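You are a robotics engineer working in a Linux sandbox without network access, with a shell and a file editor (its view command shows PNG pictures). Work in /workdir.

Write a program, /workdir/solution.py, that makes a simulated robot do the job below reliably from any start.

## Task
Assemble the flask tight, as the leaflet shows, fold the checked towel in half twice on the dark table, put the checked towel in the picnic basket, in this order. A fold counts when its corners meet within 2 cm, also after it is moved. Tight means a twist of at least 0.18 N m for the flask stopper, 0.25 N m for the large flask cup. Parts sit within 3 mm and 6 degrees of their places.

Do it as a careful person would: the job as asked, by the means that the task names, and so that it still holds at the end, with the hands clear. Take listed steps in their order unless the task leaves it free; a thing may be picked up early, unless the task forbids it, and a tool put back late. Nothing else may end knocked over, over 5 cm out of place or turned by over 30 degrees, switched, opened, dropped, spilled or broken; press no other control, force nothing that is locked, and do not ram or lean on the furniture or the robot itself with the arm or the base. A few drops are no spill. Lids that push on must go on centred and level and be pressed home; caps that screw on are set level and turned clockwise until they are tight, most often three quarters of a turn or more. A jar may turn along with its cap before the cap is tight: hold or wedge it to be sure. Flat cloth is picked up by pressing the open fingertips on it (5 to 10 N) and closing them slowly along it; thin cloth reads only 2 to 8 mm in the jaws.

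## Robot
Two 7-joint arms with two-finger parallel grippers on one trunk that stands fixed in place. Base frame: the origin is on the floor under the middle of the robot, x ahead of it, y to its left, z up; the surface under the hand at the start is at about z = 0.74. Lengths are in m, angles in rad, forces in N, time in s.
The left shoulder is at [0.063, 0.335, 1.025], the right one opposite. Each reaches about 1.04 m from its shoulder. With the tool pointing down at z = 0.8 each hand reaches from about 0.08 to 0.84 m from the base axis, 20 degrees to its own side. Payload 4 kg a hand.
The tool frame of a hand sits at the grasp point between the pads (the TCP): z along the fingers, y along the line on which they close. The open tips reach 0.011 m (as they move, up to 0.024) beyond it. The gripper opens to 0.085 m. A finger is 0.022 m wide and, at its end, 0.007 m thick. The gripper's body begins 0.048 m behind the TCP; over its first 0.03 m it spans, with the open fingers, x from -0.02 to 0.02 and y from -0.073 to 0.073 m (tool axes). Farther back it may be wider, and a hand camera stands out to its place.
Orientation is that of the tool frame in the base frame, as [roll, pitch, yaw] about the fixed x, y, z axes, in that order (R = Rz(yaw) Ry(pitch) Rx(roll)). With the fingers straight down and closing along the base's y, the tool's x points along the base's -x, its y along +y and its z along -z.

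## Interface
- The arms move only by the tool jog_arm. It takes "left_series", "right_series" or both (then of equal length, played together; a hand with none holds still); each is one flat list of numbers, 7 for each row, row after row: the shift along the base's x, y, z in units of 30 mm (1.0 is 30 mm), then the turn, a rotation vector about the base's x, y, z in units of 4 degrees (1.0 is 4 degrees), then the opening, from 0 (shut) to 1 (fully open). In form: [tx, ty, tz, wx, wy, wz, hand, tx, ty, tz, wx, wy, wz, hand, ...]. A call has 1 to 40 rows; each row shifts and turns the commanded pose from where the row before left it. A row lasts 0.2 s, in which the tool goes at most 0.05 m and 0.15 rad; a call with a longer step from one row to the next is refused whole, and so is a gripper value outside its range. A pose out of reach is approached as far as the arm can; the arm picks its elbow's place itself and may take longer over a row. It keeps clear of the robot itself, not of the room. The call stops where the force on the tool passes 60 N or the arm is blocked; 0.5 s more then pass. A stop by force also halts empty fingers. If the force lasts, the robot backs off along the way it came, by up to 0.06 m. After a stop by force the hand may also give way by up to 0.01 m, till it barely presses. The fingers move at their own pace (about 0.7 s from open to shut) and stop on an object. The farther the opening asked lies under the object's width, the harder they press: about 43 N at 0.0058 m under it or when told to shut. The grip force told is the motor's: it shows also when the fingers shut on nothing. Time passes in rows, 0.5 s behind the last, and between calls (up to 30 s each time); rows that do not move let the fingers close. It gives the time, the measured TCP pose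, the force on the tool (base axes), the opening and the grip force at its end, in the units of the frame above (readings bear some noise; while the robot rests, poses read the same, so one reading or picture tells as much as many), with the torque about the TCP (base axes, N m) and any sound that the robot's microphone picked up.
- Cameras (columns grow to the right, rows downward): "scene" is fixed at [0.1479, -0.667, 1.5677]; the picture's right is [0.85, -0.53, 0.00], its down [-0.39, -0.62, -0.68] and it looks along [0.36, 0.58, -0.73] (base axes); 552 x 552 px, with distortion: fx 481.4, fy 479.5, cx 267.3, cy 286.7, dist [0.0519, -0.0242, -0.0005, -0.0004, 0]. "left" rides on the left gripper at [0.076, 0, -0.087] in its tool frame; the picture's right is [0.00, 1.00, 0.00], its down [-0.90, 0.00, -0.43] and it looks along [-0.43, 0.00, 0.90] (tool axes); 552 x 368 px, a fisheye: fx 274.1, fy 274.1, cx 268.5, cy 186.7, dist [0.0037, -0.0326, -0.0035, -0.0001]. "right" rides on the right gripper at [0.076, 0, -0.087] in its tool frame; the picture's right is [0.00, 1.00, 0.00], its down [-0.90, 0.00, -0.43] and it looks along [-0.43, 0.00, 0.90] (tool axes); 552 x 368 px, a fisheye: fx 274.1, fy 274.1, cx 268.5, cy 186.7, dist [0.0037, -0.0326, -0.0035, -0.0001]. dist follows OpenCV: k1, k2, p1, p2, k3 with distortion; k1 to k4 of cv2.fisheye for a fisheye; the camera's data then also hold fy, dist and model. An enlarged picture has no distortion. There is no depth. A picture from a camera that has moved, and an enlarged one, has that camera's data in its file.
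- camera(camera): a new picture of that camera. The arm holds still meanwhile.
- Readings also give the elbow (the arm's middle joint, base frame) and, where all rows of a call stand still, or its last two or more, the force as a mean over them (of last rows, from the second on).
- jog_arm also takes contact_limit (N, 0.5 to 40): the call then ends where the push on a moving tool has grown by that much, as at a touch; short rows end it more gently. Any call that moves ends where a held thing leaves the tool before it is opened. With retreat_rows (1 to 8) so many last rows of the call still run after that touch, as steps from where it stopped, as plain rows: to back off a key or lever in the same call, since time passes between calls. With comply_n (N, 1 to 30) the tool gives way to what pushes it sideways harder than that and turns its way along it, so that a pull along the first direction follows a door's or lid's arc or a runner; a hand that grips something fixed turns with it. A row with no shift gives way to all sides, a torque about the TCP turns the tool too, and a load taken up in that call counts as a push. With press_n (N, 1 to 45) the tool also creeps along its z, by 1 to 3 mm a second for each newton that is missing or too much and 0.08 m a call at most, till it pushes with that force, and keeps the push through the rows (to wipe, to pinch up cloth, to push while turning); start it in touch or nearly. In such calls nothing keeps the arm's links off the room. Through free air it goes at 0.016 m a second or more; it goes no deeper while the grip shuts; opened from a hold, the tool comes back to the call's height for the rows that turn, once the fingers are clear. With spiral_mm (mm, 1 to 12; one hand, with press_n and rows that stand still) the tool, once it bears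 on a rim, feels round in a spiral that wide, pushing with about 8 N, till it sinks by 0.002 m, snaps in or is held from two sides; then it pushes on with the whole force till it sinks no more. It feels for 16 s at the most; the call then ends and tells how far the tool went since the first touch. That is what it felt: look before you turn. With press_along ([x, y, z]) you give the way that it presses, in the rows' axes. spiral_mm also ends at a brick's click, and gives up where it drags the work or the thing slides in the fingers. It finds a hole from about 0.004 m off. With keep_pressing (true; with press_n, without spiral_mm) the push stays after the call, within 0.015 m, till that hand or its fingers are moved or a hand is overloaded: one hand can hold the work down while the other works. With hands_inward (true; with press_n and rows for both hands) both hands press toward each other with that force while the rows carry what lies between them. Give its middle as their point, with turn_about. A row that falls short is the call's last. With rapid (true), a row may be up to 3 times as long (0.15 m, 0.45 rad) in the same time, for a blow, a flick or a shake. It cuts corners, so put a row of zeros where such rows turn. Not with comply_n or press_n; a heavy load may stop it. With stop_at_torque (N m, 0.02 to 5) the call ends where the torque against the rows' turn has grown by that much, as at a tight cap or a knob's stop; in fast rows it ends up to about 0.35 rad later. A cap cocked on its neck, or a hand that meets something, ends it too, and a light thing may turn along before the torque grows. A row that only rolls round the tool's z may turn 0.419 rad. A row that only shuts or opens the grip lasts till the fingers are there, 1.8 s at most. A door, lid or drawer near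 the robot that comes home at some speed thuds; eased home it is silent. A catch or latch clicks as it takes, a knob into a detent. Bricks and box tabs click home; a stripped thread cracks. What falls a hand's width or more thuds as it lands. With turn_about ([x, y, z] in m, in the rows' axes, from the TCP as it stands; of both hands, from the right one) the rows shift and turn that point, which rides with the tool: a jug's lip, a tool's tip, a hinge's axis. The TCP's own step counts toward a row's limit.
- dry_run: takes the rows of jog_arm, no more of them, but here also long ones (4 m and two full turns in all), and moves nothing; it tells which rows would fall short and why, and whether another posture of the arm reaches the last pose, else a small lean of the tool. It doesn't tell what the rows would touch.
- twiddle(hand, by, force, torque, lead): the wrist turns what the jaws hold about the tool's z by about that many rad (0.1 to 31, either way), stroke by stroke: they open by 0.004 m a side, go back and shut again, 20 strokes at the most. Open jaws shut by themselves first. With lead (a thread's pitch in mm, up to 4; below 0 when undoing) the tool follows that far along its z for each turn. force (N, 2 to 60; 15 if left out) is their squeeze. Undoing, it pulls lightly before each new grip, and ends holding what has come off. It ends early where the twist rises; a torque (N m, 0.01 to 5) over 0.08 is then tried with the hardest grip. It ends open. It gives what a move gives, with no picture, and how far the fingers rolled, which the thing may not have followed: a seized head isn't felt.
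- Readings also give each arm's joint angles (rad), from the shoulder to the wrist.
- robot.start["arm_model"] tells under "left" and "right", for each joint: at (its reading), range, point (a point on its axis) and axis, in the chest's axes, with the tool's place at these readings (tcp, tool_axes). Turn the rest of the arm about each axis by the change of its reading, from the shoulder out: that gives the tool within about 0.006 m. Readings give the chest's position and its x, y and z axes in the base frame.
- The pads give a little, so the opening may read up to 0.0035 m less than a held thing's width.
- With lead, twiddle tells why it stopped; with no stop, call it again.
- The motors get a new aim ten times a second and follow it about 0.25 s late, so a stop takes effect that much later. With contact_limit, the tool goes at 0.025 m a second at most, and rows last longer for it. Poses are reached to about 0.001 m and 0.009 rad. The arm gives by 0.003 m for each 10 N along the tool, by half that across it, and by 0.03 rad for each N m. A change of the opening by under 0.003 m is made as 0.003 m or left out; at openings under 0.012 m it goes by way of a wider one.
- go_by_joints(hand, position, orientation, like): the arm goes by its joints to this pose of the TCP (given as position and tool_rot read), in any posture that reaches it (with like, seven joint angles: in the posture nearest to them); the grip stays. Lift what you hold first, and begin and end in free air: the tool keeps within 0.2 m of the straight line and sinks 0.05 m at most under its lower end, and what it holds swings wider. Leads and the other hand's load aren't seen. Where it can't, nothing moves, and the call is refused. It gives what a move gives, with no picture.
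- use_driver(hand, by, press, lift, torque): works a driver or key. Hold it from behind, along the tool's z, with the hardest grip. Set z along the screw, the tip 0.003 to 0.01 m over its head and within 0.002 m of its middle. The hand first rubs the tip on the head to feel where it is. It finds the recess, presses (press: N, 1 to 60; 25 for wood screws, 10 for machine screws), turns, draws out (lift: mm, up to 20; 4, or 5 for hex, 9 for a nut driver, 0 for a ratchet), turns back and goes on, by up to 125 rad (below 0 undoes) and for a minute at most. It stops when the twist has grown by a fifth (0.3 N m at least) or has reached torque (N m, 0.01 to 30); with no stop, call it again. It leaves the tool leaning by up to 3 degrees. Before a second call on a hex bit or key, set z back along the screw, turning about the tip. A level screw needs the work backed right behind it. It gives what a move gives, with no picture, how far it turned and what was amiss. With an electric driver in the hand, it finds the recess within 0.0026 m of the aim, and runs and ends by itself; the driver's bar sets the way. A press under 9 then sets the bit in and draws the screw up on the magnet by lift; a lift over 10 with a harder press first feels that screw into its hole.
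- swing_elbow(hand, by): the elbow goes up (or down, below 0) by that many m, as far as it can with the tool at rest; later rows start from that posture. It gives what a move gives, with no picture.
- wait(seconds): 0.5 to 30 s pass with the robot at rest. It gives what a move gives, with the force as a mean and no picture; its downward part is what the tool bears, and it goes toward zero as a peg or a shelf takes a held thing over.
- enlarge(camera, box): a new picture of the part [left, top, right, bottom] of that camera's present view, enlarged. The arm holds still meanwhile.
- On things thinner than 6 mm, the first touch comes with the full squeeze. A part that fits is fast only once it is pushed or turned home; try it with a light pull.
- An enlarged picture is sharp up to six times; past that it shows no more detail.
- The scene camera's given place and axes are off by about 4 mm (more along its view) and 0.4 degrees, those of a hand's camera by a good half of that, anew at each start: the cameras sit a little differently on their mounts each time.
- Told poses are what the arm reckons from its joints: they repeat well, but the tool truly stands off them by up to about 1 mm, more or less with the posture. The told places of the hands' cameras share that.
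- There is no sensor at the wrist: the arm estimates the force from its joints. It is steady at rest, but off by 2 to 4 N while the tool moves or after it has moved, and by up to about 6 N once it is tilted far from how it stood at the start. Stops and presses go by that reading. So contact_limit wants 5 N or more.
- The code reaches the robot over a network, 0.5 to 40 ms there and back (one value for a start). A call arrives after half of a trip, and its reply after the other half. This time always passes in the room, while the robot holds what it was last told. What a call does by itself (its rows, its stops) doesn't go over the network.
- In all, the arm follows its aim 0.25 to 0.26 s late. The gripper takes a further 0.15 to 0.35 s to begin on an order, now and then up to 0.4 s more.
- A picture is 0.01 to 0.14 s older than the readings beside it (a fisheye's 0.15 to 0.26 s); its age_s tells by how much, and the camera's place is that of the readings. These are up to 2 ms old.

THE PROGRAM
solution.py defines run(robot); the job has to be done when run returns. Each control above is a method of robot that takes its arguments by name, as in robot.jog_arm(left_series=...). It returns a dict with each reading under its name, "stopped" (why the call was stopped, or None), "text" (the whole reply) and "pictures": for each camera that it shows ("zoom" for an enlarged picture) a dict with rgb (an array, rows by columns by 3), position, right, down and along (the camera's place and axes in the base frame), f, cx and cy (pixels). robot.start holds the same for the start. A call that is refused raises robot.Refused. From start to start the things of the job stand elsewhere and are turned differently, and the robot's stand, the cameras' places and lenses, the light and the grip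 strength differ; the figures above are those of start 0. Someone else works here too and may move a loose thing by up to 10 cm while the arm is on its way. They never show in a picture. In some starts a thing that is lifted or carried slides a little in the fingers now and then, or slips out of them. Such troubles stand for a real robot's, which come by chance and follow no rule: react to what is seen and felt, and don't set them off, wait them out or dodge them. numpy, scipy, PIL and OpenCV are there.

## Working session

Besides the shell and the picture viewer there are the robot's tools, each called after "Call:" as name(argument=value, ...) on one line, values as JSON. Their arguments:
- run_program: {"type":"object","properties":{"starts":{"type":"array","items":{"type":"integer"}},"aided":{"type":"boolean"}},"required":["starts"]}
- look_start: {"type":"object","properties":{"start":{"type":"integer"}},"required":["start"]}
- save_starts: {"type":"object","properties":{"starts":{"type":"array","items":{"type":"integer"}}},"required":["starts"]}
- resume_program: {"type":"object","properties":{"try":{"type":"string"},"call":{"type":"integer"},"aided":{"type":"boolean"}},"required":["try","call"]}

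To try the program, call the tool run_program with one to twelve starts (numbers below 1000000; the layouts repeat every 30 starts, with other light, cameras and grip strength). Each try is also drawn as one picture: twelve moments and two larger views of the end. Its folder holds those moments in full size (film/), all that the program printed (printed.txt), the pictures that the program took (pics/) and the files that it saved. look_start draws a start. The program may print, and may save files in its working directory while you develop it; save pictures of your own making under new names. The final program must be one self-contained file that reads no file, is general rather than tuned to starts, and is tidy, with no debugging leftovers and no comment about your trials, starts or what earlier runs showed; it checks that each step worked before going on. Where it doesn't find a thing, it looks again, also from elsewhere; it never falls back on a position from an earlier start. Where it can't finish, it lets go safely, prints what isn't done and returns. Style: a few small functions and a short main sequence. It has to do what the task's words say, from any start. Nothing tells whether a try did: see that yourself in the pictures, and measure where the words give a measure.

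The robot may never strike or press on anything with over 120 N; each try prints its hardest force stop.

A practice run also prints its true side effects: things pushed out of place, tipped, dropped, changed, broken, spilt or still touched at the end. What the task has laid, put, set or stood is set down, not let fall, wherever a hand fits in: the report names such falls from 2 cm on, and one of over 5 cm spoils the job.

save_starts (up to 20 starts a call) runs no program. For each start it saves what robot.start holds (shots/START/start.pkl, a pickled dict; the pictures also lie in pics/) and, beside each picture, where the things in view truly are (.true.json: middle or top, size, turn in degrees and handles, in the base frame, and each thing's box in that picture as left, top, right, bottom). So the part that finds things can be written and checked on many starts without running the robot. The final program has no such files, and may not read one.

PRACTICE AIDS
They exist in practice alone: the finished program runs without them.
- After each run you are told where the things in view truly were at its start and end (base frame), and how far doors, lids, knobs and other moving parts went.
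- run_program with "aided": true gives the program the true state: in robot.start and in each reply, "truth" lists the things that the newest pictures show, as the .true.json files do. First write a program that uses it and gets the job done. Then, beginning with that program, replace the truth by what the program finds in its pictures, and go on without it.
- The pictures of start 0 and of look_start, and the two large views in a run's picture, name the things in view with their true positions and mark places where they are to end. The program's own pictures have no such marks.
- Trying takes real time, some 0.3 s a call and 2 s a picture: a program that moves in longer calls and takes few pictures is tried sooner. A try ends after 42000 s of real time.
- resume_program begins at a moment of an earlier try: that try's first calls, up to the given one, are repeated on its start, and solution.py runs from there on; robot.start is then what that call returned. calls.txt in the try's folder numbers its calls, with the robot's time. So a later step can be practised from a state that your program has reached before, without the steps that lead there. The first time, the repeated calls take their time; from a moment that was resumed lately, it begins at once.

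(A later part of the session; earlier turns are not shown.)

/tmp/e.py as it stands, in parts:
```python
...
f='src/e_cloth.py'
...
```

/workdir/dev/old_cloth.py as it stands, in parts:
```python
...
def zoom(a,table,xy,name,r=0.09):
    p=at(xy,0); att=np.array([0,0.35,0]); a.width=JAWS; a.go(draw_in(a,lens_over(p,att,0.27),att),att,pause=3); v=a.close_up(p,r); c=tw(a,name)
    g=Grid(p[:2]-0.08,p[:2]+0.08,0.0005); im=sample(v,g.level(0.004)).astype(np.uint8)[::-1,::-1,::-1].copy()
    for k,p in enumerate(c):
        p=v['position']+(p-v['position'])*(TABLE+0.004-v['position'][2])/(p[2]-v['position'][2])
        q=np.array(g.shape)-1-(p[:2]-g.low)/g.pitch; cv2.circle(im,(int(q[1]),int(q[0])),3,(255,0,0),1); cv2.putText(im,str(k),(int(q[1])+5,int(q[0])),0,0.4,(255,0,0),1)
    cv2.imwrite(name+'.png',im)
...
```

```bash
cd /workdir && cat src/f_towel.py; cat dev/dbg.py
```

```text
# ---------------------------------------------------------------- spreading, folding and packing the towel

CREEP = 0.002                               # how far the first fold's crest rolls while it is laid down
DRAG = 0.0045                               # how far a hand's pinch draws the cloth toward that hand's side


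def spans(outline):
    """The towel's width at three distances from its near edge, and its depth at three places."""
    ahead, left, centre = outline.ahead, outline.left, outline.centre
    hem = outline.edge(centre, -ahead)
    return (np.array([outline.chord(hem + depth * ahead, left) for depth in (0.04, 0.13, 0.21)]),
            np.array([outline.chord(centre + out * outline.size[1] * left, ahead) for out in (-0.42, 0, 0.42)]))


def lies_open(outline):
    """Whether the towel shows its whole length and breadth, but for a far hem that may be turned back."""
    widths, depths = spans(outline)
    log("    widths", np.round(widths, 3), "depths", np.round(depths, 3))
    return np.all(np.abs(widths - LONG) < 0.012) and np.all((depths > 0.255) & (depths < SHORT + 0.012))


def corners_clean(outline, slack):
    """Whether no corner is turned in. Those of a far hem that is turned back get smoothed in the first fold."""
    ends = (-1, 1) if spans(outline)[1][1] > SHORT - 0.018 else (-1,)
    return all(outline.corner(end, side)[1] < slack for end in ends for side in (1, -1))


def lies_narrow(outline):
    """Whether the towel lies as it would with a short hem turned over."""
    widths, depths = spans(outline)
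    return 0.345 < widths.min() < LONG - 0.012 and np.ptp(widths) < 0.05 and np.median(depths) > 0.24


def hem_poses(arms, table, outline, first, second):
    """Poses in which the hands pinch the towel at two vertices, the left one's first; None if they can't.
    Jaws that close across a hem crease it, so they close along whatever may be a short hem if they can.
    A folded towel is pinched farther in, which takes its top layer only."""
    axis, inward = ABREAST + wrap(bearing(second - first) - ABREAST), outline.inward(first, second)
    places = [outline.inside(vertex + 0.006 * inward, 0.035 if outline.folded else 0.015) for vertex in (first, second)]
    across, along = (axis, axis + np.pi), (axis + np.pi / 2,) * 2
    for yaws, pitch in ((across if length(second - first) > SHORT + 0.035 else along, 0), (across, 0.35)):
        poses = {arm: stance(arm, table, at(xy, 0), yaw, pitch) for arm, xy, yaw in zip(arms, places, yaws)}
        if (all(pose is not None and length(pose[1][1:]) < 0.55 for pose in poses.values())
                and length(places[1] - places[0]) > 0.18 and arms_gap(poses) > 0.17):
            return poses
    return None


def best_poses(arms, table, outline, luck):
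    """Poses for both hands at the ends of a long hem, or what comes nearest to that; None if there are none."""
    def merit(first, second):
        aslant = abs(wrap(bearing(second - first) - ABREAST))
        return outline.hem_likeness(first, second) - 2 * (first[0] + second[0]) - 0.1 * aslant + luck()

    pairs = [(first, second) for first in outline.vertices for second in outline.vertices
             if length(first - second) > 0.2 and first[1] - second[1] > -0.2 * length(first - second)]
    pairs.sort(key=lambda pair: -merit(*pair))
    return next(filter(None, (hem_poses(arms, table, outline, *pair) for pair in pairs[:12])), None)


def end_poses(arms, table, outline, side):
    """Poses for both hands at the ends of the left (1) or the right (-1) short hem, or None."""
    corners = [outline.corner(end, side)[0] for end in (side, -side)]
    return hem_poses(arms, table, outline, *corners) or hem_poses(arms, table, outline, *corners[::-1])


def spread_once(arms, table, zone, outline, luck, by_end):
    """Lay the towel out anew with both hands or, if it is too small a heap for that, pinch it with one."""
    poses = by_end and end_poses(arms, table, outline, by_end) or best_poses(arms, table, outline, luck)
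    if poses is None:
        tip = max(outline.vertices, key=lambda vertex: outline.corner_likeness(vertex) + luck())
        xy = outline.inside(tip, 0.035 if outline.folded else 0.02)
        arm, other = sorted(arms, key=lambda arm: length(xy - arm.shoulder[:2]))
        rest(other, table)
        poses = {arm: stance(arm, table, at(xy, 0), bearing(xy - arm.shoulder[:2]))}
    mark([pose[0] for pose in poses.values() if pose])
    approach(poses)
    pinch(poses)
    if len(poses) == 2:
        carrier = Carrier(arms, table)
        by_far_hem = heading(carrier.axis + np.pi / 2) @ (outline.centre - carrier.middle) < 0
        carrier.stretch(zone)
        if carrier.span > SHORT:
            carrier.lay(zone.y, SHORT, zone.far - 0.035)
        else:
            carrier.lay_sideways(zone, np.pi / 2 if by_far_hem and np.ptp(carrier.yaws) < 1 else -np.pi / 2)
        release(arms)


def shed(arms, table, zone):
    """If a hand still holds the towel, lay it out with that hand; end with both hands open."""
    keeper = holding(arms)[-1:]
    release([arm for arm in arms if arm not in keeper and arm.width == 0], BITE)
    for arm in keeper:
        trail(arm, arms[arms[0] is arm], table, zone)


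def finger_pose(tip, attitude, width, side):
    """The pose that puts the left (1) or the right (-1) fingertip at this point."""
    return tip - tool_axes(attitude) @ [0, side * width / 2, tip_reach(width)], np.array(attitude, float)


def stroke(arm, table, anchor, outward):
    """Press down and open the jaws so that one finger stays at the anchor and the other wipes outward."""
    widths, attitude = np.linspace(0.013, JAWS, 13), [wrap(bearing(outward) + arm.winding * np.pi / 2), 0, 0]
    poses = [finger_pose(at(anchor, 0.01), attitude, width, -arm.winding) for width in widths]
    if not all(arm.reaches(*pose, 0.003) for pose in poses) or hand_room(table, poses[::12], JAWS) < 0:
        return
    if length(arm.aim - poses[0][0]) > 0.15:
        approach({arm: poses[0]})
    arm.width = widths[0]
    follow({arm: [(poses[0][0] + height * UP, poses[0][1]) for height in (0.04, 0.015, 0)]}, pause=2)
    rows = arm.rows(poses[:1] * 5 + poses + poses[-1:] * 2, [widths[0]] * 5 + [*widths, JAWS, JAWS])
    arm.call("jog_arm", **{f"{arm.side}_series": rows}, press_n=6, press_along=[0, 0, -1])
    arm.width = JAWS
    arm.resync()
    st([arm], "stroked")
    lift([arm], 0.04)


def smooth(arms, table, outline, depths):
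    """Stroke both ends of the towel outward at these distances from its near edge, to open a hem that is turned over."""
    for arm, outward in zip(arms, (outline.left, -outline.left)):
        hem = outline.edge(outline.centre + 0.13 * outward, -outline.ahead)
        for inner in (hem + depth * outline.ahead for depth in depths):
            stroke(arm, table, outline.edge(inner, outward) - (LONG - outline.chord(inner, outward) + 0.028) * outward, outward)


def open_corners(arms, table, outline):
    """Stroke those near corners outward that may be turned up; True if there were any."""
    turned = [(arm, -arm.winding) for arm in arms if outline.corner(-1, -arm.winding)[1] > 0.008]
    for arm, side in turned:
        outward = (side * outline.left - outline.ahead) / np.sqrt(2)
        stroke(arm, table, outline.corner(-1, side)[0] - 0.06 * outward, outward)
    return bool(turned)


def spread_out(arms, table, zone, dice):
    """Lay the towel out again and again till it lies flat; returns its outline then."""
    stroked, smoothings = False, 0
    for done in range(40):
        try:
            outline = see_towel(arms, table, zone)
            is_open, narrow = lies_open(outline), lies_narrow(outline)
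            if is_open and not stroked and open_corners(arms, table, outline):
                stroked = True
            elif is_open and corners_clean(outline, min(0.009 + 0.0004 * done, 0.014)):
                return outline
            elif narrow and not stroked:
                smooth(arms, table, outline, np.arange(0.02, 0.2, 0.04) if smoothings % 2 else (0.19, 0.11, 0.025))
                stroked, smoothings = True, smoothings + 1
            else:
                stroked, by_end = False, dice.choice((1, -1)) if narrow and smoothings % 4 == 0 else 0
                spread_once(arms, table, zone, outline, lambda: 0.03 * min(done, 12) * dice.normal(), by_end)
        except Mishap as mishap:
            print(f"{mishap}; trying again")
            log("MISHAP", mishap)
        shed(arms, table, zone)
    raise Failure("the towel would not lie flat")


def fold_lengthwise(arms, table, zone, outline):
    """Pinch both ends of the long middle line, so that the halves hang together, and lay them down."""
    poses = {}
    for arm, side in zip(arms, (outline.left, -outline.left)):
        middle = outline.edge(outline.centre + 0.17 * side, -outline.ahead) + (SHORT / 2 - CREEP) * outline.ahead
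        poses[arm] = stance(arm, table, at(outline.edge(middle, side) - 0.014 * side, 0), bearing(-side))
    approach(poses)
    pinch(poses, 0.041)
    carrier = Carrier(arms, table)
    carrier.carry([(carrier.middle, SHORT / 2 + 0.01, carrier.axis)])
    carrier.lay(zone.y, SHORT / 2, np.clip(0.56, table.front + 0.2, zone.far - 0.07), 0.012)
    release(arms)


def fold_across(arms, table, zone, outline):
    """Raise the strip's short middle line from its far end, clamp the sloping ridge near the hems, and lift it level."""
    def on_ridge(arm, rise, slope, short=0.0, back=0.0):
        along, depth, pitch = holds[arm]
        attitude = np.array([yaw, pitch + slope, 0])
        crest = at(hems - back * ahead, rise) + along * np.append(np.cos(slope) * ahead, np.sin(slope))
        return crest + (depth - short - tip_reach(0)) * tool_axes(attitude)[:, 2], attitude

    far, near = arms if zone.y > -0.03 else arms[::-1]
    middle = np.mean([outline.edge(outline.centre + 0.04 * outline.ahead, end) for end in (outline.left, -outline.left)], 0)
    fold = outline.edge(middle, outline.ahead) - 0.017 * outline.ahead - far.winding * DRAG * outline.left
    hems = outline.edge(middle, -outline.ahead)
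    ahead, yaw = (fold - hems) / length(fold - hems), bearing(fold - hems)
    holds = {far: (length(fold - hems), 0.02, -0.37), near: (0.04, 0.015, 0.15)}
    poses = {far: stance(far, table, at(fold, 0), yaw, -0.22), near: on_ridge(near, 0, 0.55, 0.07, 0.03)}
    approach(poses)
    pinch({far: poses[far]}, 0.046, 0.003)
    follow({far: [on_ridge(far, 0.002, slope) for slope in (0.3, 0.42, 0.55)]}, step=0.015)
    squeeze(far)
    near.width = 0.06
    follow({near: [on_ridge(near, 0.002, 0.55, short) for short in (0.055, 0)]}, step=0.02, pause=1)
    peek(near, "astride", r=0.07)
    near.grip(0)
    squeeze(near)
    st(arms, "clamped")
    if near.opening > 0.007:
        release(arms, 0.04)
        raise Mishap("the ridge of the second fold came out double")
    stations = (0.035, 0.35), (0.1, 0.12), (LONG / 2 + 0.025, 0.12, 0, max(hems[0] - 0.42, 0))
    follow({arm: [on_ridge(arm, *station) for station in stations] for arm in arms}, step=0.02)
    carrier = Carrier(arms, table)
    carrier.keep_pitches()
    carrier.carry([(carrier.middle, LONG / 2 + 0.01, axis) for axis in (carrier.axis, ABREAST)], step=0.025, pause=2)
    rel(arms, "turned"); peek_scene(near, "turned", at(carrier.middle, 0.12), 0.17); log("    ", [np.round(1000 * (tips_of(a) - TABLE * UP)) for a in arms])
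    carrier.lay(np.clip(0.05, zone.y, zone.y + 0.1), LONG / 2, table.front + 0.225, 0.006)
    release(arms)


def fits(outline, depth, width, slack):
    """Whether the towel is a rectangle of this size, with nothing sticking out by more than the slack."""
    log("    fits", outline.size - (depth, width), outline.area / (depth * width))
    excess = outline.size - (depth, width)
    return -0.01 < excess.min() and excess.max() < slack and -0.05 < outline.area / (depth * width) - 1 < 1.5 * slack


def fold_twice(arms, table, zone, dice, slack):
    """Spread the towel out and fold it in half both ways; returns its outline then."""
    fold_lengthwise(arms, table, zone, spread_out(arms, table, zone, dice))
    outline = see_towel(arms, table, zone); gaps(arms[0])
    if not fits(outline, SHORT / 2, LONG, slack + 0.008):
        raise Mishap("the first fold came out askew")
    fold_across(arms, table, zone, outline)
    outline = see_towel(arms, table, zone); gaps(arms[0]); peek_scene(arms[0], "f2", at(outline.centre, 0), 0.15)
    if not fits(outline, LONG / 2 + 0.002, SHORT / 2, slack):
        raise Mishap("the second fold came out askew")
    return outline


def drift(before, after, wood, xy, most):
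    """How far the checks round this place have moved toward the robot between two pictures from one place."""
    points = Grid(xy - [most + 0.03, 0.038], xy + [0.03, 0.038], 0.001).level(0.006)
    first, second = (tones(sample(view, points), wood)[..., 1] for view in (before, after))
    _, match, _, (column, row) = cv2.minMaxLoc(cv2.matchTemplate(second, first[-55:-5, 8:-8], cv2.TM_CCOEFF_NORMED))
    log("    drift", match, row - len(first) + 55, column - 8)
    if match < 0.5:
        raise Mishap("the towel went out of sight")
    return 0.001 * np.array([row - len(first) + 55, column - 8])


def push_out(arms, table, outline, overhang):
    """Push the folded towel by its fold till its hems overhang the table's edge; returns the middle of the hems."""
    def behind(xy, height):
        return at(xy, height) - tip_reach(JAWS) * tool_axes(leaning)[:, 2], leaning

    pusher, watcher = arms
    hems, fold = (outline.edge(outline.centre, way * outline.ahead) for way in (-1, 1))
    leaning, looking = np.array([bearing(outline.ahead), 0.5, 0]), np.array([0, 0.3, 0])
    watcher.go(draw_in(watcher, lens_over(at((table.front + 0.12, hems[1] - 0.26), 0), looking, 0.36), looking), looking)
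    if not follow({pusher: [behind(fold + out * outline.ahead, height)
                            for out, height in ((0.022, 0.08), (0.022, 0.02), (0.022, 0.007), (0.008, 0.007))]}, pause=2):
        raise Mishap("the hand did not get behind the towel")
    before = watcher.picture()
    for _ in range(8):
        step = min(hems[0] - table.front + overhang, 0.028)
        if step < 0.002:
            follow({pusher: [(pusher.aim + shift, leaning) for shift in ([0.015, 0, 0.003], [0.015, 0, 0.12])]})
            return hems
        pusher.go(pusher.aim - [step, 0, 0], step=0.008, pause=3)
        after = watcher.picture()
        hems, before = hems + drift(before, after, wood_colour(after), hems + [0.062, -0.025], step), after
        rel(arms, "pushed %.0f" % (1000 * (hems[0] - table.front)))
    raise Mishap("the towel did not slide")


def clamp_hems(arm, table, y, roll, dip):
    """Get one finger under the overhanging hems, raise them and shut the jaws on all layers."""
    def lower_tip(out, height, width=JAWS):
        return finger_pose(at((table.front - out, y), height), attitude, width, -1)

    for lean in (0, 0.15, 0.3, 0.45):
        attitude = np.array([np.pi / 2, -lean, -roll])
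        way = [lower_tip(*place) for place in ((0.045, 0.1), (0.042, 0), (0.034, -0.9 * dip), (0.006, -dip),
                                               (0.006, -0.7 * dip), (0.01, -0.3 * dip), (0.008, 0.003))]
        if all(arm.reaches(*pose, 0.005) for pose in way):
            break
    travel(arm, table, *way[0])
    if not follow({arm: way[1:]}, step=0.011):
        raise Mishap("the finger did not get under the towel")
    peek(arm, "under", at((table.front, y), 0), 0.06)
    widths = [*np.arange(0.075, 0, -0.01), 0, 0]
    poses = [lower_tip(0.008, 0.004, max(width, 0.004)) for width in widths]
    arm.call("jog_arm", **{f"{arm.side}_series": arm.rows(poses, widths)})
    arm.aim = poses[-1][0]
    arm.grip(0)
    squeeze(arm)
    st([arm], "clamped"); peek(arm, "clamped", r=0.06)
    if not holding([arm], 0.0036):
        release([arm], 0.04)
        raise Mishap("the jaws missed a layer of the towel")


def lay_in_basket(arm, table):
    """Lift the clamped towel, draw it over the basket's near rim and along its floor."""
    def along_basket(stations):
        centre, angle = table.basket
        return [stance(arm, table, at(centre + along * heading(angle), height), angle - np.pi / 2, lean, -roll)
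                for along, height, roll in stations]

    def carry(route, **options):
        if not follow({arm: route}, **options) or not holding([arm], 0.003):
            raise Mishap("the towel did not follow the hand")

    tips, (yaw, lean, roll) = tips_of(arm)[:2], arm.attitude
    carry([stance(arm, table, at(tips + [back, 0], height), yaw, lean, share * roll)
           for back, height, share in ((0.005, 0.04, 0.9), (0.05, 0.14, 0.4), (0.11, 0.22, 0), (0.11, 0.28, 0))], pause=2)
    rel([arm], "lifted"); peek_scene(arm, "lifted", tips_of(arm) - 0.1 * UP, 0.17)
    carry(along_basket([(-0.185, 0.28, 0)]), pause=3)
    table.set_basket(find_basket([arm.picture()]) or table.basket)
    carry(along_basket([(-0.185, 0.28, 0), (-0.185, 0.22, 0)]), pause=2)
    carry(along_basket([(-0.13, 0.19, 0), (-0.03, 0.12, 0.1), (0.03, 0.06, 0.25), (0.072, 0.022, 0.35)]), step=0.02)
    gaps(arm); peek_scene(arm, "laid", at(table.basket[0], 0), 0.2)
    release([arm], 0.03)


def see_basket(arms, table):
    """The towel's outline as seen from above the basket and the share of it that lies inside, or (None, 0)."""
    rest(arms[0], table)
    (x, y), _ = table.basket
    try:
        outline = see_towel(arms[1:], table, Zone(x + BASKET[0] / 2 + 0.04, y))
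    except Mishap:
        return None, 0
    return outline, table.in_basket(outline.grid.xy[outline.mask]).mean()


def pack(arms, table, outline, slack):
    """Take the folded towel by all its layers and lay it in the basket; the robot's stand may leave little room for that."""
    left, right = arms
    overhang, roll, dip = (0.03, 0.7, 0.036) if table.front > STAND + 0.09 else (0.026, 0.55, 0.02)
    hems = push_out(arms, table, outline, overhang)
    rest(left, table)
    clamp_hems(right, table, hems[1], roll, dip)
    lay_in_basket(right, table)
    outline, inside = see_basket(arms, table)
    log("    inside", inside); gaps(left); peek_scene(left, "end", at(table.basket[0], 0), 0.2)
    if inside < 0.98 or not fits(outline, LONG / 2 + 0.002, SHORT / 2, slack):
        raise Mishap("the towel does not lie folded in the basket")


def fetch(arms, table, zone):
    """Bring the towel back to the zone if it is still held or lies in the basket."""
    shed(arms, table, zone)
    outline, inside = see_basket(arms, table)
    if inside > 0.15:
        poses = {arms[1]: stance(arms[1], table, at(outline.inside(outline.centre, 0.03), 0.008), table.basket[1] - np.pi / 2)}
        approach(poses)
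        pinch(poses)
        shed(arms, table, zone)


import json, time
np.set_printoptions(precision=4, suppress=True, linewidth=200)
def log(*a):
    with open('log.txt','a') as f: print(*[round(float(v),4) if isinstance(v,(float,np.floating)) else v for v in a],file=f)
def show(a,tag):
    L=a.readings; h=a.side
    log(f'  {tag} {h[0]} t',L['clock'],np.round(a.position,4),np.round(a.attitude,2),'F',L[h+'_ft_force'],'T',L[h+'_ft_torque'],'op',L[h+'_opening'],L[h+'_finger_force'])
    for l in L['text'].split('\n'):
        if not l.startswith(('clock','left_','right_','chest','left joints','right joints')): log('      >',l[:200])
def tru(a,n):
    for t in a.readings.get('truth',[]):
        if t['name']==n: return {k:v for k,v in t.items() if k not in('name','size','box','corners')}
_call=Arm.call
def _logged(self,control,**k):
    r=_call(self,control,**k)
    if control in('jog_arm','go_by_joints') and (r['stopped'] or 'out of reach' in r['text']) and 'contact_limit' not in k:
        log('   !!',r['clock'],[l[:130] for l in r['text'].split('\n') if not l.startswith(('clock','left_','right_','chest','left joints','right joints'))][-1:],*([[r[h+k] for k in('_elbow','_position','_joint angles')] for h in('left','right')] if 'blocked' in r['text'] else []))
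    return r
Arm.call=_logged
```

```bash
cd /workdir && grep -v "^ *>" runs/075_start61/log.txt | cut -c1-230 | tail -22; ls runs/075_start61/pics | tail -30; echo; grep -v "^ *>" runs/075_start89/log.txt | cut -c1-260 | tail -12; ls runs/075_start89/pics | tail; for s in 60 61 65 69 70 72 77 79 81 82 87 89; do echo -n "$s:"; grep -c "picked tea flask" runs/075_start$s/log.txt; done | tr '\n' ' '
```

```text
examine tea flask 0.0945 [ 0.5107 -0.0373] 1.5708 6.0214 [(np.float32(0.09), 1.6)] {'centre': [0.331, 0.201, 0.769], 'yaw': 96.0, 'tilt': 92, 'foot_top_z': [0.724, 0.813]}
measure tea flask 0.162 [ 0.0099 -0.0081] c 0.0234 u 0.5993 r 0 true (array([ 196.9, -244.1]), 92)
examine tea flask 0.0367 [0.7678 0.1721] 1.5708 1.5708 [(np.float32(0.04), 1.6)] {'centre': [0.331, 0.201, 0.769], 'yaw': 96.0, 'tilt': 92, 'foot_top_z': [0.724, 0.813]}
measure tea flask 0.162 [0.0033 0.0009] c 0.0844 u 0.6705 r 0 true (array([434.3, -26.1]), 92)
examine tea flask 0.049 [0.7677 0.1058] 1.5708 1.5708 [(np.float32(0.05), 1.6)] {'centre': [0.331, 0.201, 0.769], 'yaw': 96.0, 'tilt': 92, 'foot_top_z': [0.724, 0.813]}
measure tea flask 0.162 [ 0.0065 -0.0015] c 0.0645 u 0.6565 r 0 true (array([ 435.5, -102.5]), 92)
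examine tea flask 0.2207 [0.3091 0.1985] 1.5708 0.1309 [(np.float32(0.22), 1.6)] {'centre': [0.331, 0.201, 0.769], 'yaw': 96.0, 'tilt': 92, 'foot_top_z': [0.724, 0.813]}
measure tea flask 0.162 [-0.0035 -0.0093] c 0.1466 u 0.4107 r 0 true (array([-53.5, -14.3]), 92)
examine tea flask 0.0412 [0.7671 0.1885] 1.5708 1.5708 [(np.float32(0.04), 1.6)] {'centre': [0.331, 0.201, 0.769], 'yaw': 96.0, 'tilt': 92, 'foot_top_z': [0.724, 0.813]}
measure tea flask 0.162 [0.0025 0.0043] c 0.0781 u 0.6921 r 0 true (array([433.5,   1.3]), 92)
examine tea flask 0.2208 [0.3339 0.2015] 1.5708 3.2725 [(np.float32(0.22), 1.6)] {'centre': [0.331, 0.201, 0.769], 'yaw': 96.0, 'tilt': 92, 'foot_top_z': [0.724, 0.813]}
measure tea flask 0.162 [-0.0053  0.0028] c 0.1067 u 0.6973 r 0 true (array([25.7,  3.8]), 92)
examine tea flask 0.0923 [ 0.5113 -0.0373] 1.5708 6.0214 [(np.float32(0.09), 1.6)] {'centre': [0.331, 0.201, 0.769], 'yaw': 96.0, 'tilt': 92, 'foot_top_z': [0.724, 0.813]}
measure tea flask 0.162 [ 0.0091 -0.0074] c 0.0247 u 0.5823 r 0 true (array([ 196.1, -243.4]), 92)
examine tea flask 0.038 [0.767  0.3752] 1.5708 1.5708 [(np.float32(0.04), 1.6)] {'centre': [0.331, 0.201, 0.769], 'yaw': 96.0, 'tilt': 92, 'foot_top_z': [0.724, 0.813]}
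measure tea flask 0.162 [ 0.002  -0.0075] c 0.0702 u 0.6572 r 0 true (array([431. , 161.5]), 92)
examine tea flask 0.0665 [0.7548 0.4422] 1.5708 4.7124 [(np.float32(0.07), 1.6)] {'centre': [0.331, 0.201, 0.769], 'yaw': 96.0, 'tilt': 92, 'foot_top_z': [0.724, 0.813]}
measure tea flask 0.162 [-0.0045  0.0074] c 0.1165 u 0.6393 r 0 true (array([438.5, 238.4]), 92)
FAILED the tea flask is nowhere to be seen
  end l t 212.3 [0.7007 0.4107 1.0018] [0.3 0.  0. ] F [0.8, -0.3, 0.0] T [-0.03, 0.21, 0.06] op 0.0634 0.1
  end r t 212.3 [ 0.4199 -0.4784  1.1199] [0.  0.1 0. ] F [-0.2, -0.7, -0.3] T [0.06, 0.05, -0.05] op 0.0853 0.2
   !! 216.5 ['left hand out of reach, approached as far as the arm can: row 3 (row 3: joint 4, 6 at its end (1 is at the shoulder); short by 0.0']
148_left.json
148_left.png
150_left.json
150_left.png
152_left.json
152_left.png
155_zoom.json
155_zoom.png
156_zoom.json
156_zoom.png
158_zoom.json
158_zoom.png
159_zoom.json
159_zoom.png
161_zoom.json
161_zoom.png
162_zoom.json
162_zoom.png
165_zoom.json
165_zoom.png
166_zoom.json
166_zoom.png
168_zoom.json
168_zoom.png
169_zoom.json
169_zoom.png
171_zoom.json
171_zoom.png
172_zoom.json
172_zoom.png

measure tea flask 0.162 [ 0.0023 -0.0018] c 1.0264 u 0.1236 r 0 true (array([ 1.3, -0.8]), 0)
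measure tea flask 0.162 [-0.0006  0.0027] c 1.5754 u 0.1353 r 0 true (array([0.6, 1.9]), 0)
  picked tea flask l t 89.2 [ 0.5395 -0.0516  0.8948] [-0.45  0.    0.  ] F [-1.3, 1.3, -0.2] T [-0.34, -0.37, 0.02] op 0.0468 33.6
   !! 93.4 ['stopped in row 18 (left hand): the held thing left the tool; the commanded pose is now the measured one']
MISHAP the left arm was stopped on its way
  mishap l t 93.4 [0.4452 0.2949 0.9964] [-0.15 -0.   -0.  ] F [-0.3, 1.7, -0.1] T [-0.01, -0.22, 0.04] op 0.0179 2.3
  mishap r t 93.4 [ 0.4198 -0.4784  1.1198] [0.  0.1 0. ] F [0.5, -0.4, -1.9] T [0.13, 0.02, 0.0] op 0.085 0.1
examine tea flask 0.343 [0.5051 0.0903] 1.5708 4.9742 [(np.float32(0.34), 1.6)] {'centre': [0.505, 0.099, 0.769], 'yaw': -163.0, 'tilt': 92, 'foot_top_z': [0.73, 0.807]}
measure tea flask 0.162 [-0.0047  0.0076] c 0.0977 u 0.8151 r 0 true (array([-3.7, 23.6]), 92)
FAILED the tea flask lies where the hand cannot take it
  end l t 105.8 [0.4378 0.1479 1.0024] [-0.45  0.    0.  ] F [-0.5, 0.6, 0.2] T [0.07, -0.2, -0.13] op 0.0628 0.1
  end r t 105.8 [ 0.4197 -0.4783  1.1198] [0.  0.1 0. ] F [0.0, -0.9, -1.4] T [0.22, -0.08, -0.05] op 0.085 0.0
072_left.json
072_left.png
075_left.json
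075_left.png
077_left.json
077_left.png
080_zoom.json
080_zoom.png
081_zoom.json
081_zoom.png
60:1 61:1 65:1 69:1 70:2 72:1 77:2 79:1 81:2 82:2 87:2 89:1 
```

```bash
cd /workdir && grep -n "examine" runs/075_start61/log.txt | cut -c1-90 | head -4; ls runs/075_start61/pics | grep zoom.png | head -12 | tr '\n' ' '; python3 - <<'E'
from PIL import Image
import glob
fs=sorted(glob.glob('runs/075_start61/pics/*zoom.png'))
ims=[Image.open(f) for f in fs[:12]]+[Image.open('runs/075_start89/pics/080_zoom.png')]
print([ (f[-12:],i.size) for f,i in zip(fs,ims)])
W=330
sheet=Image.new('RGB',(W*5,W*3))
for k,i in enumerate(ims):
    i.thumbnail((W,W)); sheet.paste(i,(k%5*W,k//5*W))
sheet.save('/tmp/m.png')
E
```

```text
20:examine tea flask 0.218 [0.3091 0.1985] 1.5708 0.1309 [(np.float32(0.22), 1.6)] {'centr
22:examine tea flask 0.0327 [0.5926 0.373 ] 1.5708 0.5236 [(np.float32(0.03), 1.6)] {'cent
24:examine tea flask 0.207 [0.3369 0.2017] 1.5708 3.2725 [(np.float32(0.21), 1.6)] {'centr
26:examine tea flask 0.1169 [0.3257 0.1826] 1.5708 3.5343 [(np.float32(0.12), 1.6)] {'cent
054_zoom.png 080_zoom.png 081_zoom.png 083_zoom.png 084_zoom.png 087_zoom.png 088_zoom.png 090_zoom.png 091_zoom.png 093_zoom.png 094_zoom.png 116_zoom.png [('054_zoom.png', (552, 552)), ('080_zoom.png', (552, 552)), ('081_zoom.png', (552, 552)), ('083_zoom.png', (552, 552)), ('084_zoom.png', (552, 552)), ('087_zoom.png', (552, 552)), ('088_zoom.png', (552, 552)), ('090_zoom.png', (552, 552)), ('091_zoom.png', (552, 552)), ('093_zoom.png', (552, 552)), ('094_zoom.png', (552, 552)), ('116_zoom.png', (552, 552)), ('117_zoom.png', (552, 552))]
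```

View /tmp/m.png

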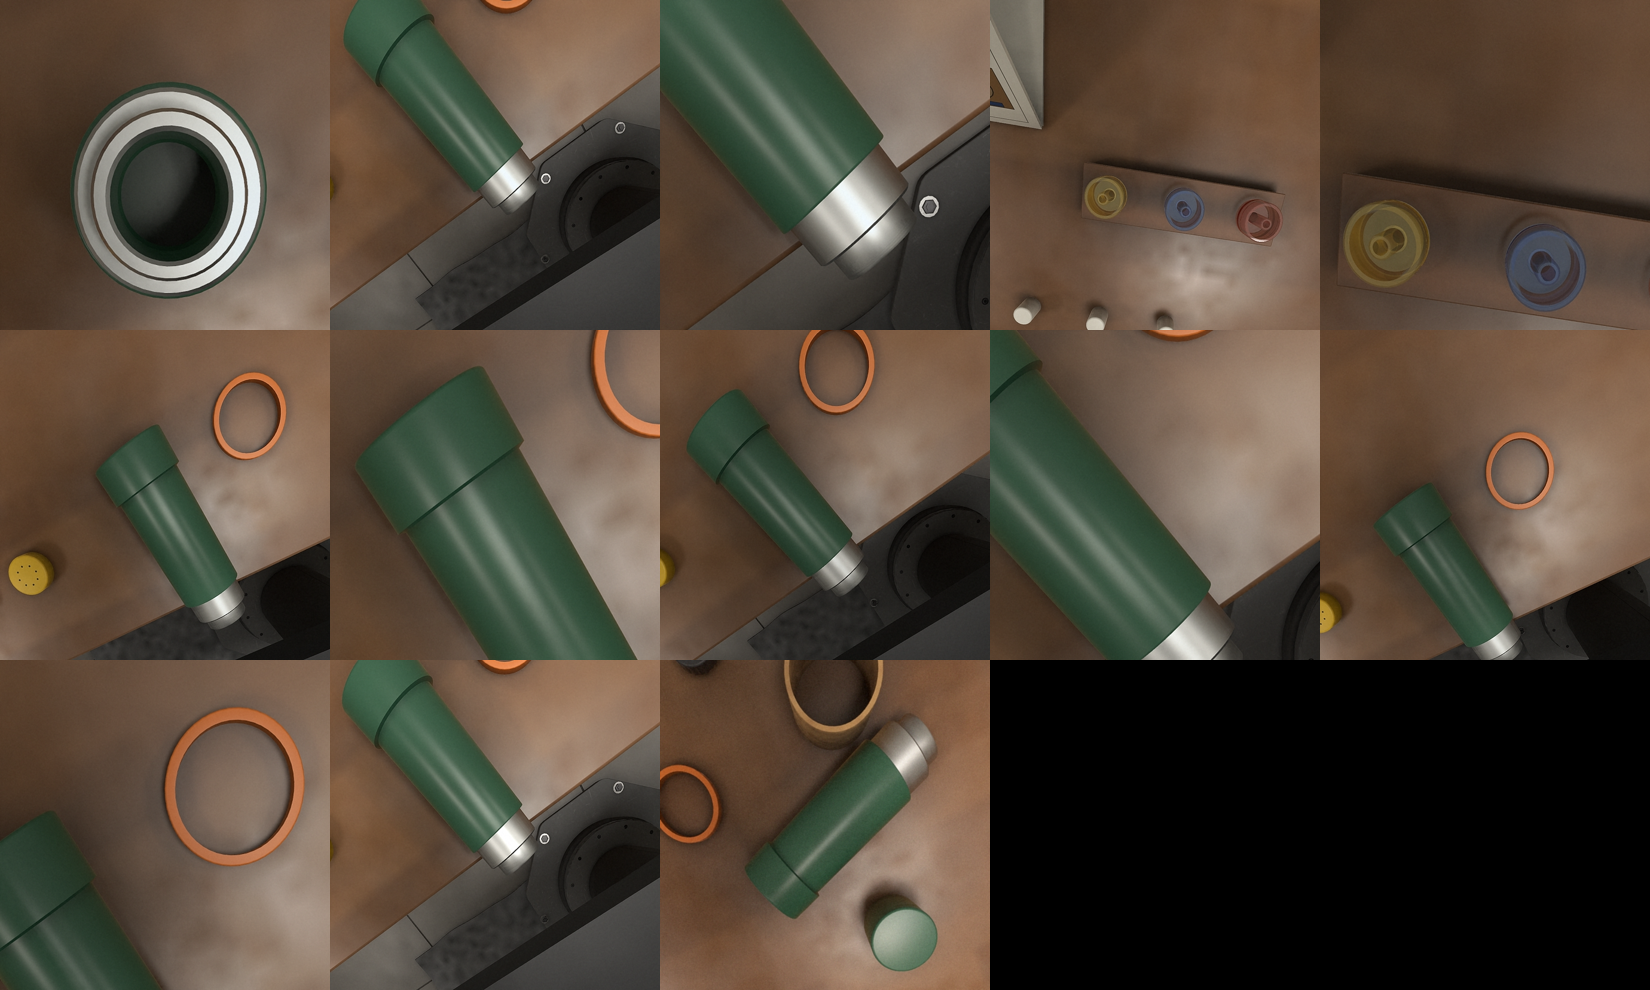

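```bash
cd /workdir && for d in runs/075_start* runs/058_start*; do if grep -q "MISHAP" $d/log.txt; then echo "== $d"; grep -E "picked|!!|MISHAP|examine|regripped|tipped|mishap [lr]" $d/log.txt | awk '/picked/{p=$0} /!!/{if(p!="")print substr(p,1,75); p=""; print substr($0,1,90)} /MISHAP/{print} /examine/{print substr($0,1,70)} /tipped/{print substr($0,1,60)}' | head -12; fi; done 2>&1 | head -120
```

```text
== runs/075_start61
  picked tea flask l t 77.5 [0.4374 0.2103 0.8958] [-0.3  0.   0. ] F [1.4,
   !! 78.9 ['stopped in row 5 (left hand): the held thing left the tool; the commanded pos
MISHAP the left arm was stopped on its way
examine tea flask 0.218 [0.3091 0.1985] 1.5708 0.1309 [(np.float32(0.2
examine tea flask 0.0327 [0.5926 0.373 ] 1.5708 0.5236 [(np.float32(0.
examine tea flask 0.207 [0.3369 0.2017] 1.5708 3.2725 [(np.float32(0.2
examine tea flask 0.1169 [0.3257 0.1826] 1.5708 3.5343 [(np.float32(0.
examine tea flask 0.1433 [0.4003 0.1419] 1.5708 4.9742 [(np.float32(0.
examine tea flask 0.2249 [0.3078 0.1985] 1.5708 0.1309 [(np.float32(0.
examine tea flask 0.0368 [0.7671 0.3713] 1.5708 1.5708 [(np.float32(0.
examine tea flask 0.2404 [0.3309 0.2015] 1.5708 3.2725 [(np.float32(0.
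examine tea flask 0.0945 [ 0.5107 -0.0373] 1.5708 6.0214 [(np.float32(
== runs/075_start69
examine tea flask 0.0713 [0.7548 0.3128] 1.5708 5.3669 [(np.float32(0.
MISHAP the fingers missed the leaf infuser
examine leaf infuser 0.3576 [0.5993 0.0377] 3.1416 0.0 [(np.float32(0.
== runs/075_start77
MISHAP the fingers missed the cork sleeve
examine cork sleeve 0.1413 [0.3778 0.5178] 1.5708 2.7489 [(np.float32(
examine cork sleeve 0.2455 [0.3695 0.3994] 1.5708 0.1309 [(np.float32(
MISHAP the shoulder ring slid in the fingers
examine shoulder ring 0.1884 [0.4952 0.461 ] 1.5708 2.3562 [(np.float3
MISHAP the flask stopper slid in the fingers
examine flask stopper 0.8164 [0.5043 0.4416] 3.1416 0.0 [(np.float32(0
== runs/075_start79
MISHAP the fingers missed the grip band
examine grip band 0.1534 [0.5491 0.4305] 1.5708 2.2253 [(np.float32(0.
examine grip band 0.1622 [0.5441 0.4037] 1.5708 0.9163 [(np.float32(0.
MISHAP the grip band got out of reach
  picked leaf infuser l t 262.9 [0.3104 0.0101 0.8042] [-0.9  0.   0. ] F [
   !! 268.6 ['stopped in row 21 (left hand): the held thing left the tool; the commanded p
MISHAP the left arm was stopped on its way
examine leaf infuser 0.4024 [0.3191 0.3955] 1.4708 3.1416 [(np.float32
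  tipped l t 306.9 [0.5964 0.301  0.7961] [ 1.24 -0.52 -0.  
examine leaf infuser 0.3173 [0.596  0.2964] 3.1416 0.0 [(np.float32(0.
== runs/075_start82
MISHAP the fingers missed the grip band
examine grip band 0.2034 [0.5276 0.4983] 1.5708 1.9635 [(np.float32(0.
examine grip band 0.1505 [0.7841 0.2946] 1.5708 2.4871 [(np.float32(0.
== runs/075_start89
  picked tea flask l t 89.2 [ 0.5395 -0.0516  0.8948] [-0.45  0.    0.  ] F
   !! 93.4 ['stopped in row 18 (left hand): the held thing left the tool; the commanded po
MISHAP the left arm was stopped on its way
examine tea flask 0.343 [0.5051 0.0903] 1.5708 4.9742 [(np.float32(0.3
== runs/058_start0
MISHAP the fingers missed the grip band
examine grip band 0.1922 [0.4688 0.6281] 1.5708 0.0 [(np.float32(0.19)
examine grip band 0.1532 [0.5521 0.3637] 1.5708 2.2253 [(np.float32(0.
MISHAP the shoulder ring did not go on
examine shoulder ring 0.1664 [0.524  0.5084] 1.5708 2.4871 [(np.float3
  picked tea flask l t 696.5 [0.4633 0.4283 0.942 ] [0.3 0.  0. ] F [0.4, 1
   !! 870.4 ['stopped in row 13 (left hand): the held thing left the tool; the commanded p
MISHAP the fingers did not get the towel
MISHAP the fingers did not get the towel
MISHAP the fingers did not get the towel
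== runs/058_start1
  picked tea flask l t 654.8 [0.4946 0.2742 0.9419] [-0.15  0.    0.  ] F [
   !! 731.8 ['stopped in row 3 (right hand): the held thing left the tool; the commanded p
   !! 747.2 ['stopped in row 12 (right hand): the held thing left the tool; the commanded 
   !! 810.9 ['stopped in row 1 (left hand): the held thing left the tool; the commanded po
MISHAP the fingers did not get the towel
   !! 1191.9 ['stopped in row 18 (right hand): the force on the tool passed its limit at 6
   !! 1193.0 ['stopped in row 4 (right hand): the held thing left the tool; the commanded 
== runs/058_start11
  picked large flask cup l t 457.8 [0.6867 0.4156 0.8008] [0.15 0.   0.  ] 
   !! 460.4 ['stopped in row 5 (left hand): the held thing left the tool; the commanded po
MISHAP the left arm was stopped on its way
examine large flask cup 0.4616 [0.7059 0.3441] 1.5708 1.8326 [(np.floa
  picked large flask cup l t 484.3 [0.7056 0.3431 0.7761] [-1.31  0.    0. 
   !! 486.0 ['stopped in row 5 (left hand): the held thing left the tool; the commanded po
MISHAP the left arm was stopped on its way
examine large flask cup 0.4871 [0.767  0.3939] 1.5708 1.9635 [(np.floa
  picked large flask cup l t 516.0 [0.7672 0.3926 0.776 ] [-1.18  0.    0. 
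   !! 522.3 ['stopped in row 26 (left hand): the held thing left the tool; the commanded p
MISHAP the left arm was stopped on its way
examine large flask cup 0.4399 [0.7321 0.3903] 1.5708 1.309 [(np.float
== runs/058_start13
MISHAP the cork sleeve did not go on
examine cork sleeve 0.2671 [0.713  0.4184] 1.5708 2.4871 [(np.float32(
examine cork sleeve 0.2526 [0.7215 0.4143] 1.5708 1.4399 [(np.float32(
MISHAP the towel did not follow both hands
  picked tea flask l t 702.4 [0.6227 0.4584 0.9418] [0.15 0.   0.  ] F [0.2
   !! 1230.3 ['stopped in row 26 (right hand): the arm was blocked (hand on something outs
== runs/058_start14
MISHAP the leaf infuser did not go on
examine leaf infuser 0.3736 [0.4592 0.1764] 3.1416 0.0 [(np.float32(0.
examine large flask cup 0.38 [0.5245 0.3309] 3.1416 0.0 [(np.float32(0
  tipped l t 606.6 [0.5686 0.4086 0.7704] [2.07 1.02 0.  ] F
  tipped l t 620.1 [0.5688 0.4086 0.7758] [ 2.08  1.02 -0.  
examine large flask cup 0.4119 [0.5641 0.4126] 3.1416 0.0 [(np.float32
  tipped l t 668.5 [0.5682 0.4085 0.771 ] [2.07 1.02 0.  ] F
  tipped l t 681.8 [0.5685 0.4091 0.7763] [ 2.07  1.02 -0.01
examine large flask cup 0.3842 [0.5634 0.4113] 3.1416 0.0 [(np.float32
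  tipped l t 730.4 [0.5686 0.4085 0.7694] [2.06 1.02 0.  ] F
  tipped l t 743.4 [0.5686 0.409  0.7766] [ 2.07  1.02 -0.  
examine large flask cup 0.4133 [0.5647 0.4119] 3.1416 0.0 [(np.float32
== runs/058_start20
MISHAP the cork sleeve slid in the fingers
examine cork sleeve 0.1641 [0.445 0.296] 1.5708 2.4871 [(np.float32(0.
examine cork sleeve 0.2499 [0.566  0.1448] 1.5708 0.1309 [(np.float32(
MISHAP the fingers missed the grip band
examine grip band 0.1509 [0.5043 0.3723] 1.5708 1.0472 [(np.float32(0.
examine grip band 0.1529 [0.5143 0.3638] 1.5708 0.7854 [(np.float32(0.
  picked shoulder ring l t 247.9 [0.456  0.1672 0.7605] [-0.15  0.    0.  ]
   !! 262.9 ['stopped in row 3 (left hand): it sank and bears again, or is held from two s
  picked stopper seal l t 306.5 [0.3791 0.1896 0.7662] [-0.75  0.    0.  ] 
   !! 311.1 ['stopped in row 17 (left hand): the held thing left the tool; the commanded p
MISHAP the left arm was stopped on its way
examine stopper seal 0.9044 [0.495  0.2154] 3.1416 0.0 [(np.float32(0.
== runs/058_start29
MISHAP the shoulder ring did not go on
examine shoulder ring 0.1746 [0.3608 0.2516] 1.5708 2.3562 [(np.float3
  picked small flask cup l t 527.7 [ 0.3399 -0.1501  0.7896] [-1.05  0.    
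   !! 532.7 ['stopped in row 19 (left hand): the held thing left the tool; the commanded p
MISHAP the left arm was stopped on its way
examine small flask cup 0.1207 [0.392 0.096] 1.5708 2.8798 [(np.float3
examine small flask cup 0.209 [0.2499 0.053 ] 1.5708 1.5708 [(np.float
examine small flask cup 0.0619 [ 0.295 -0.063] 1.5708 0.0 [(np.float32
examine small flask cup 0.1496 [0.2549 0.0199] 1.5708 0.0 [(np.float32
```

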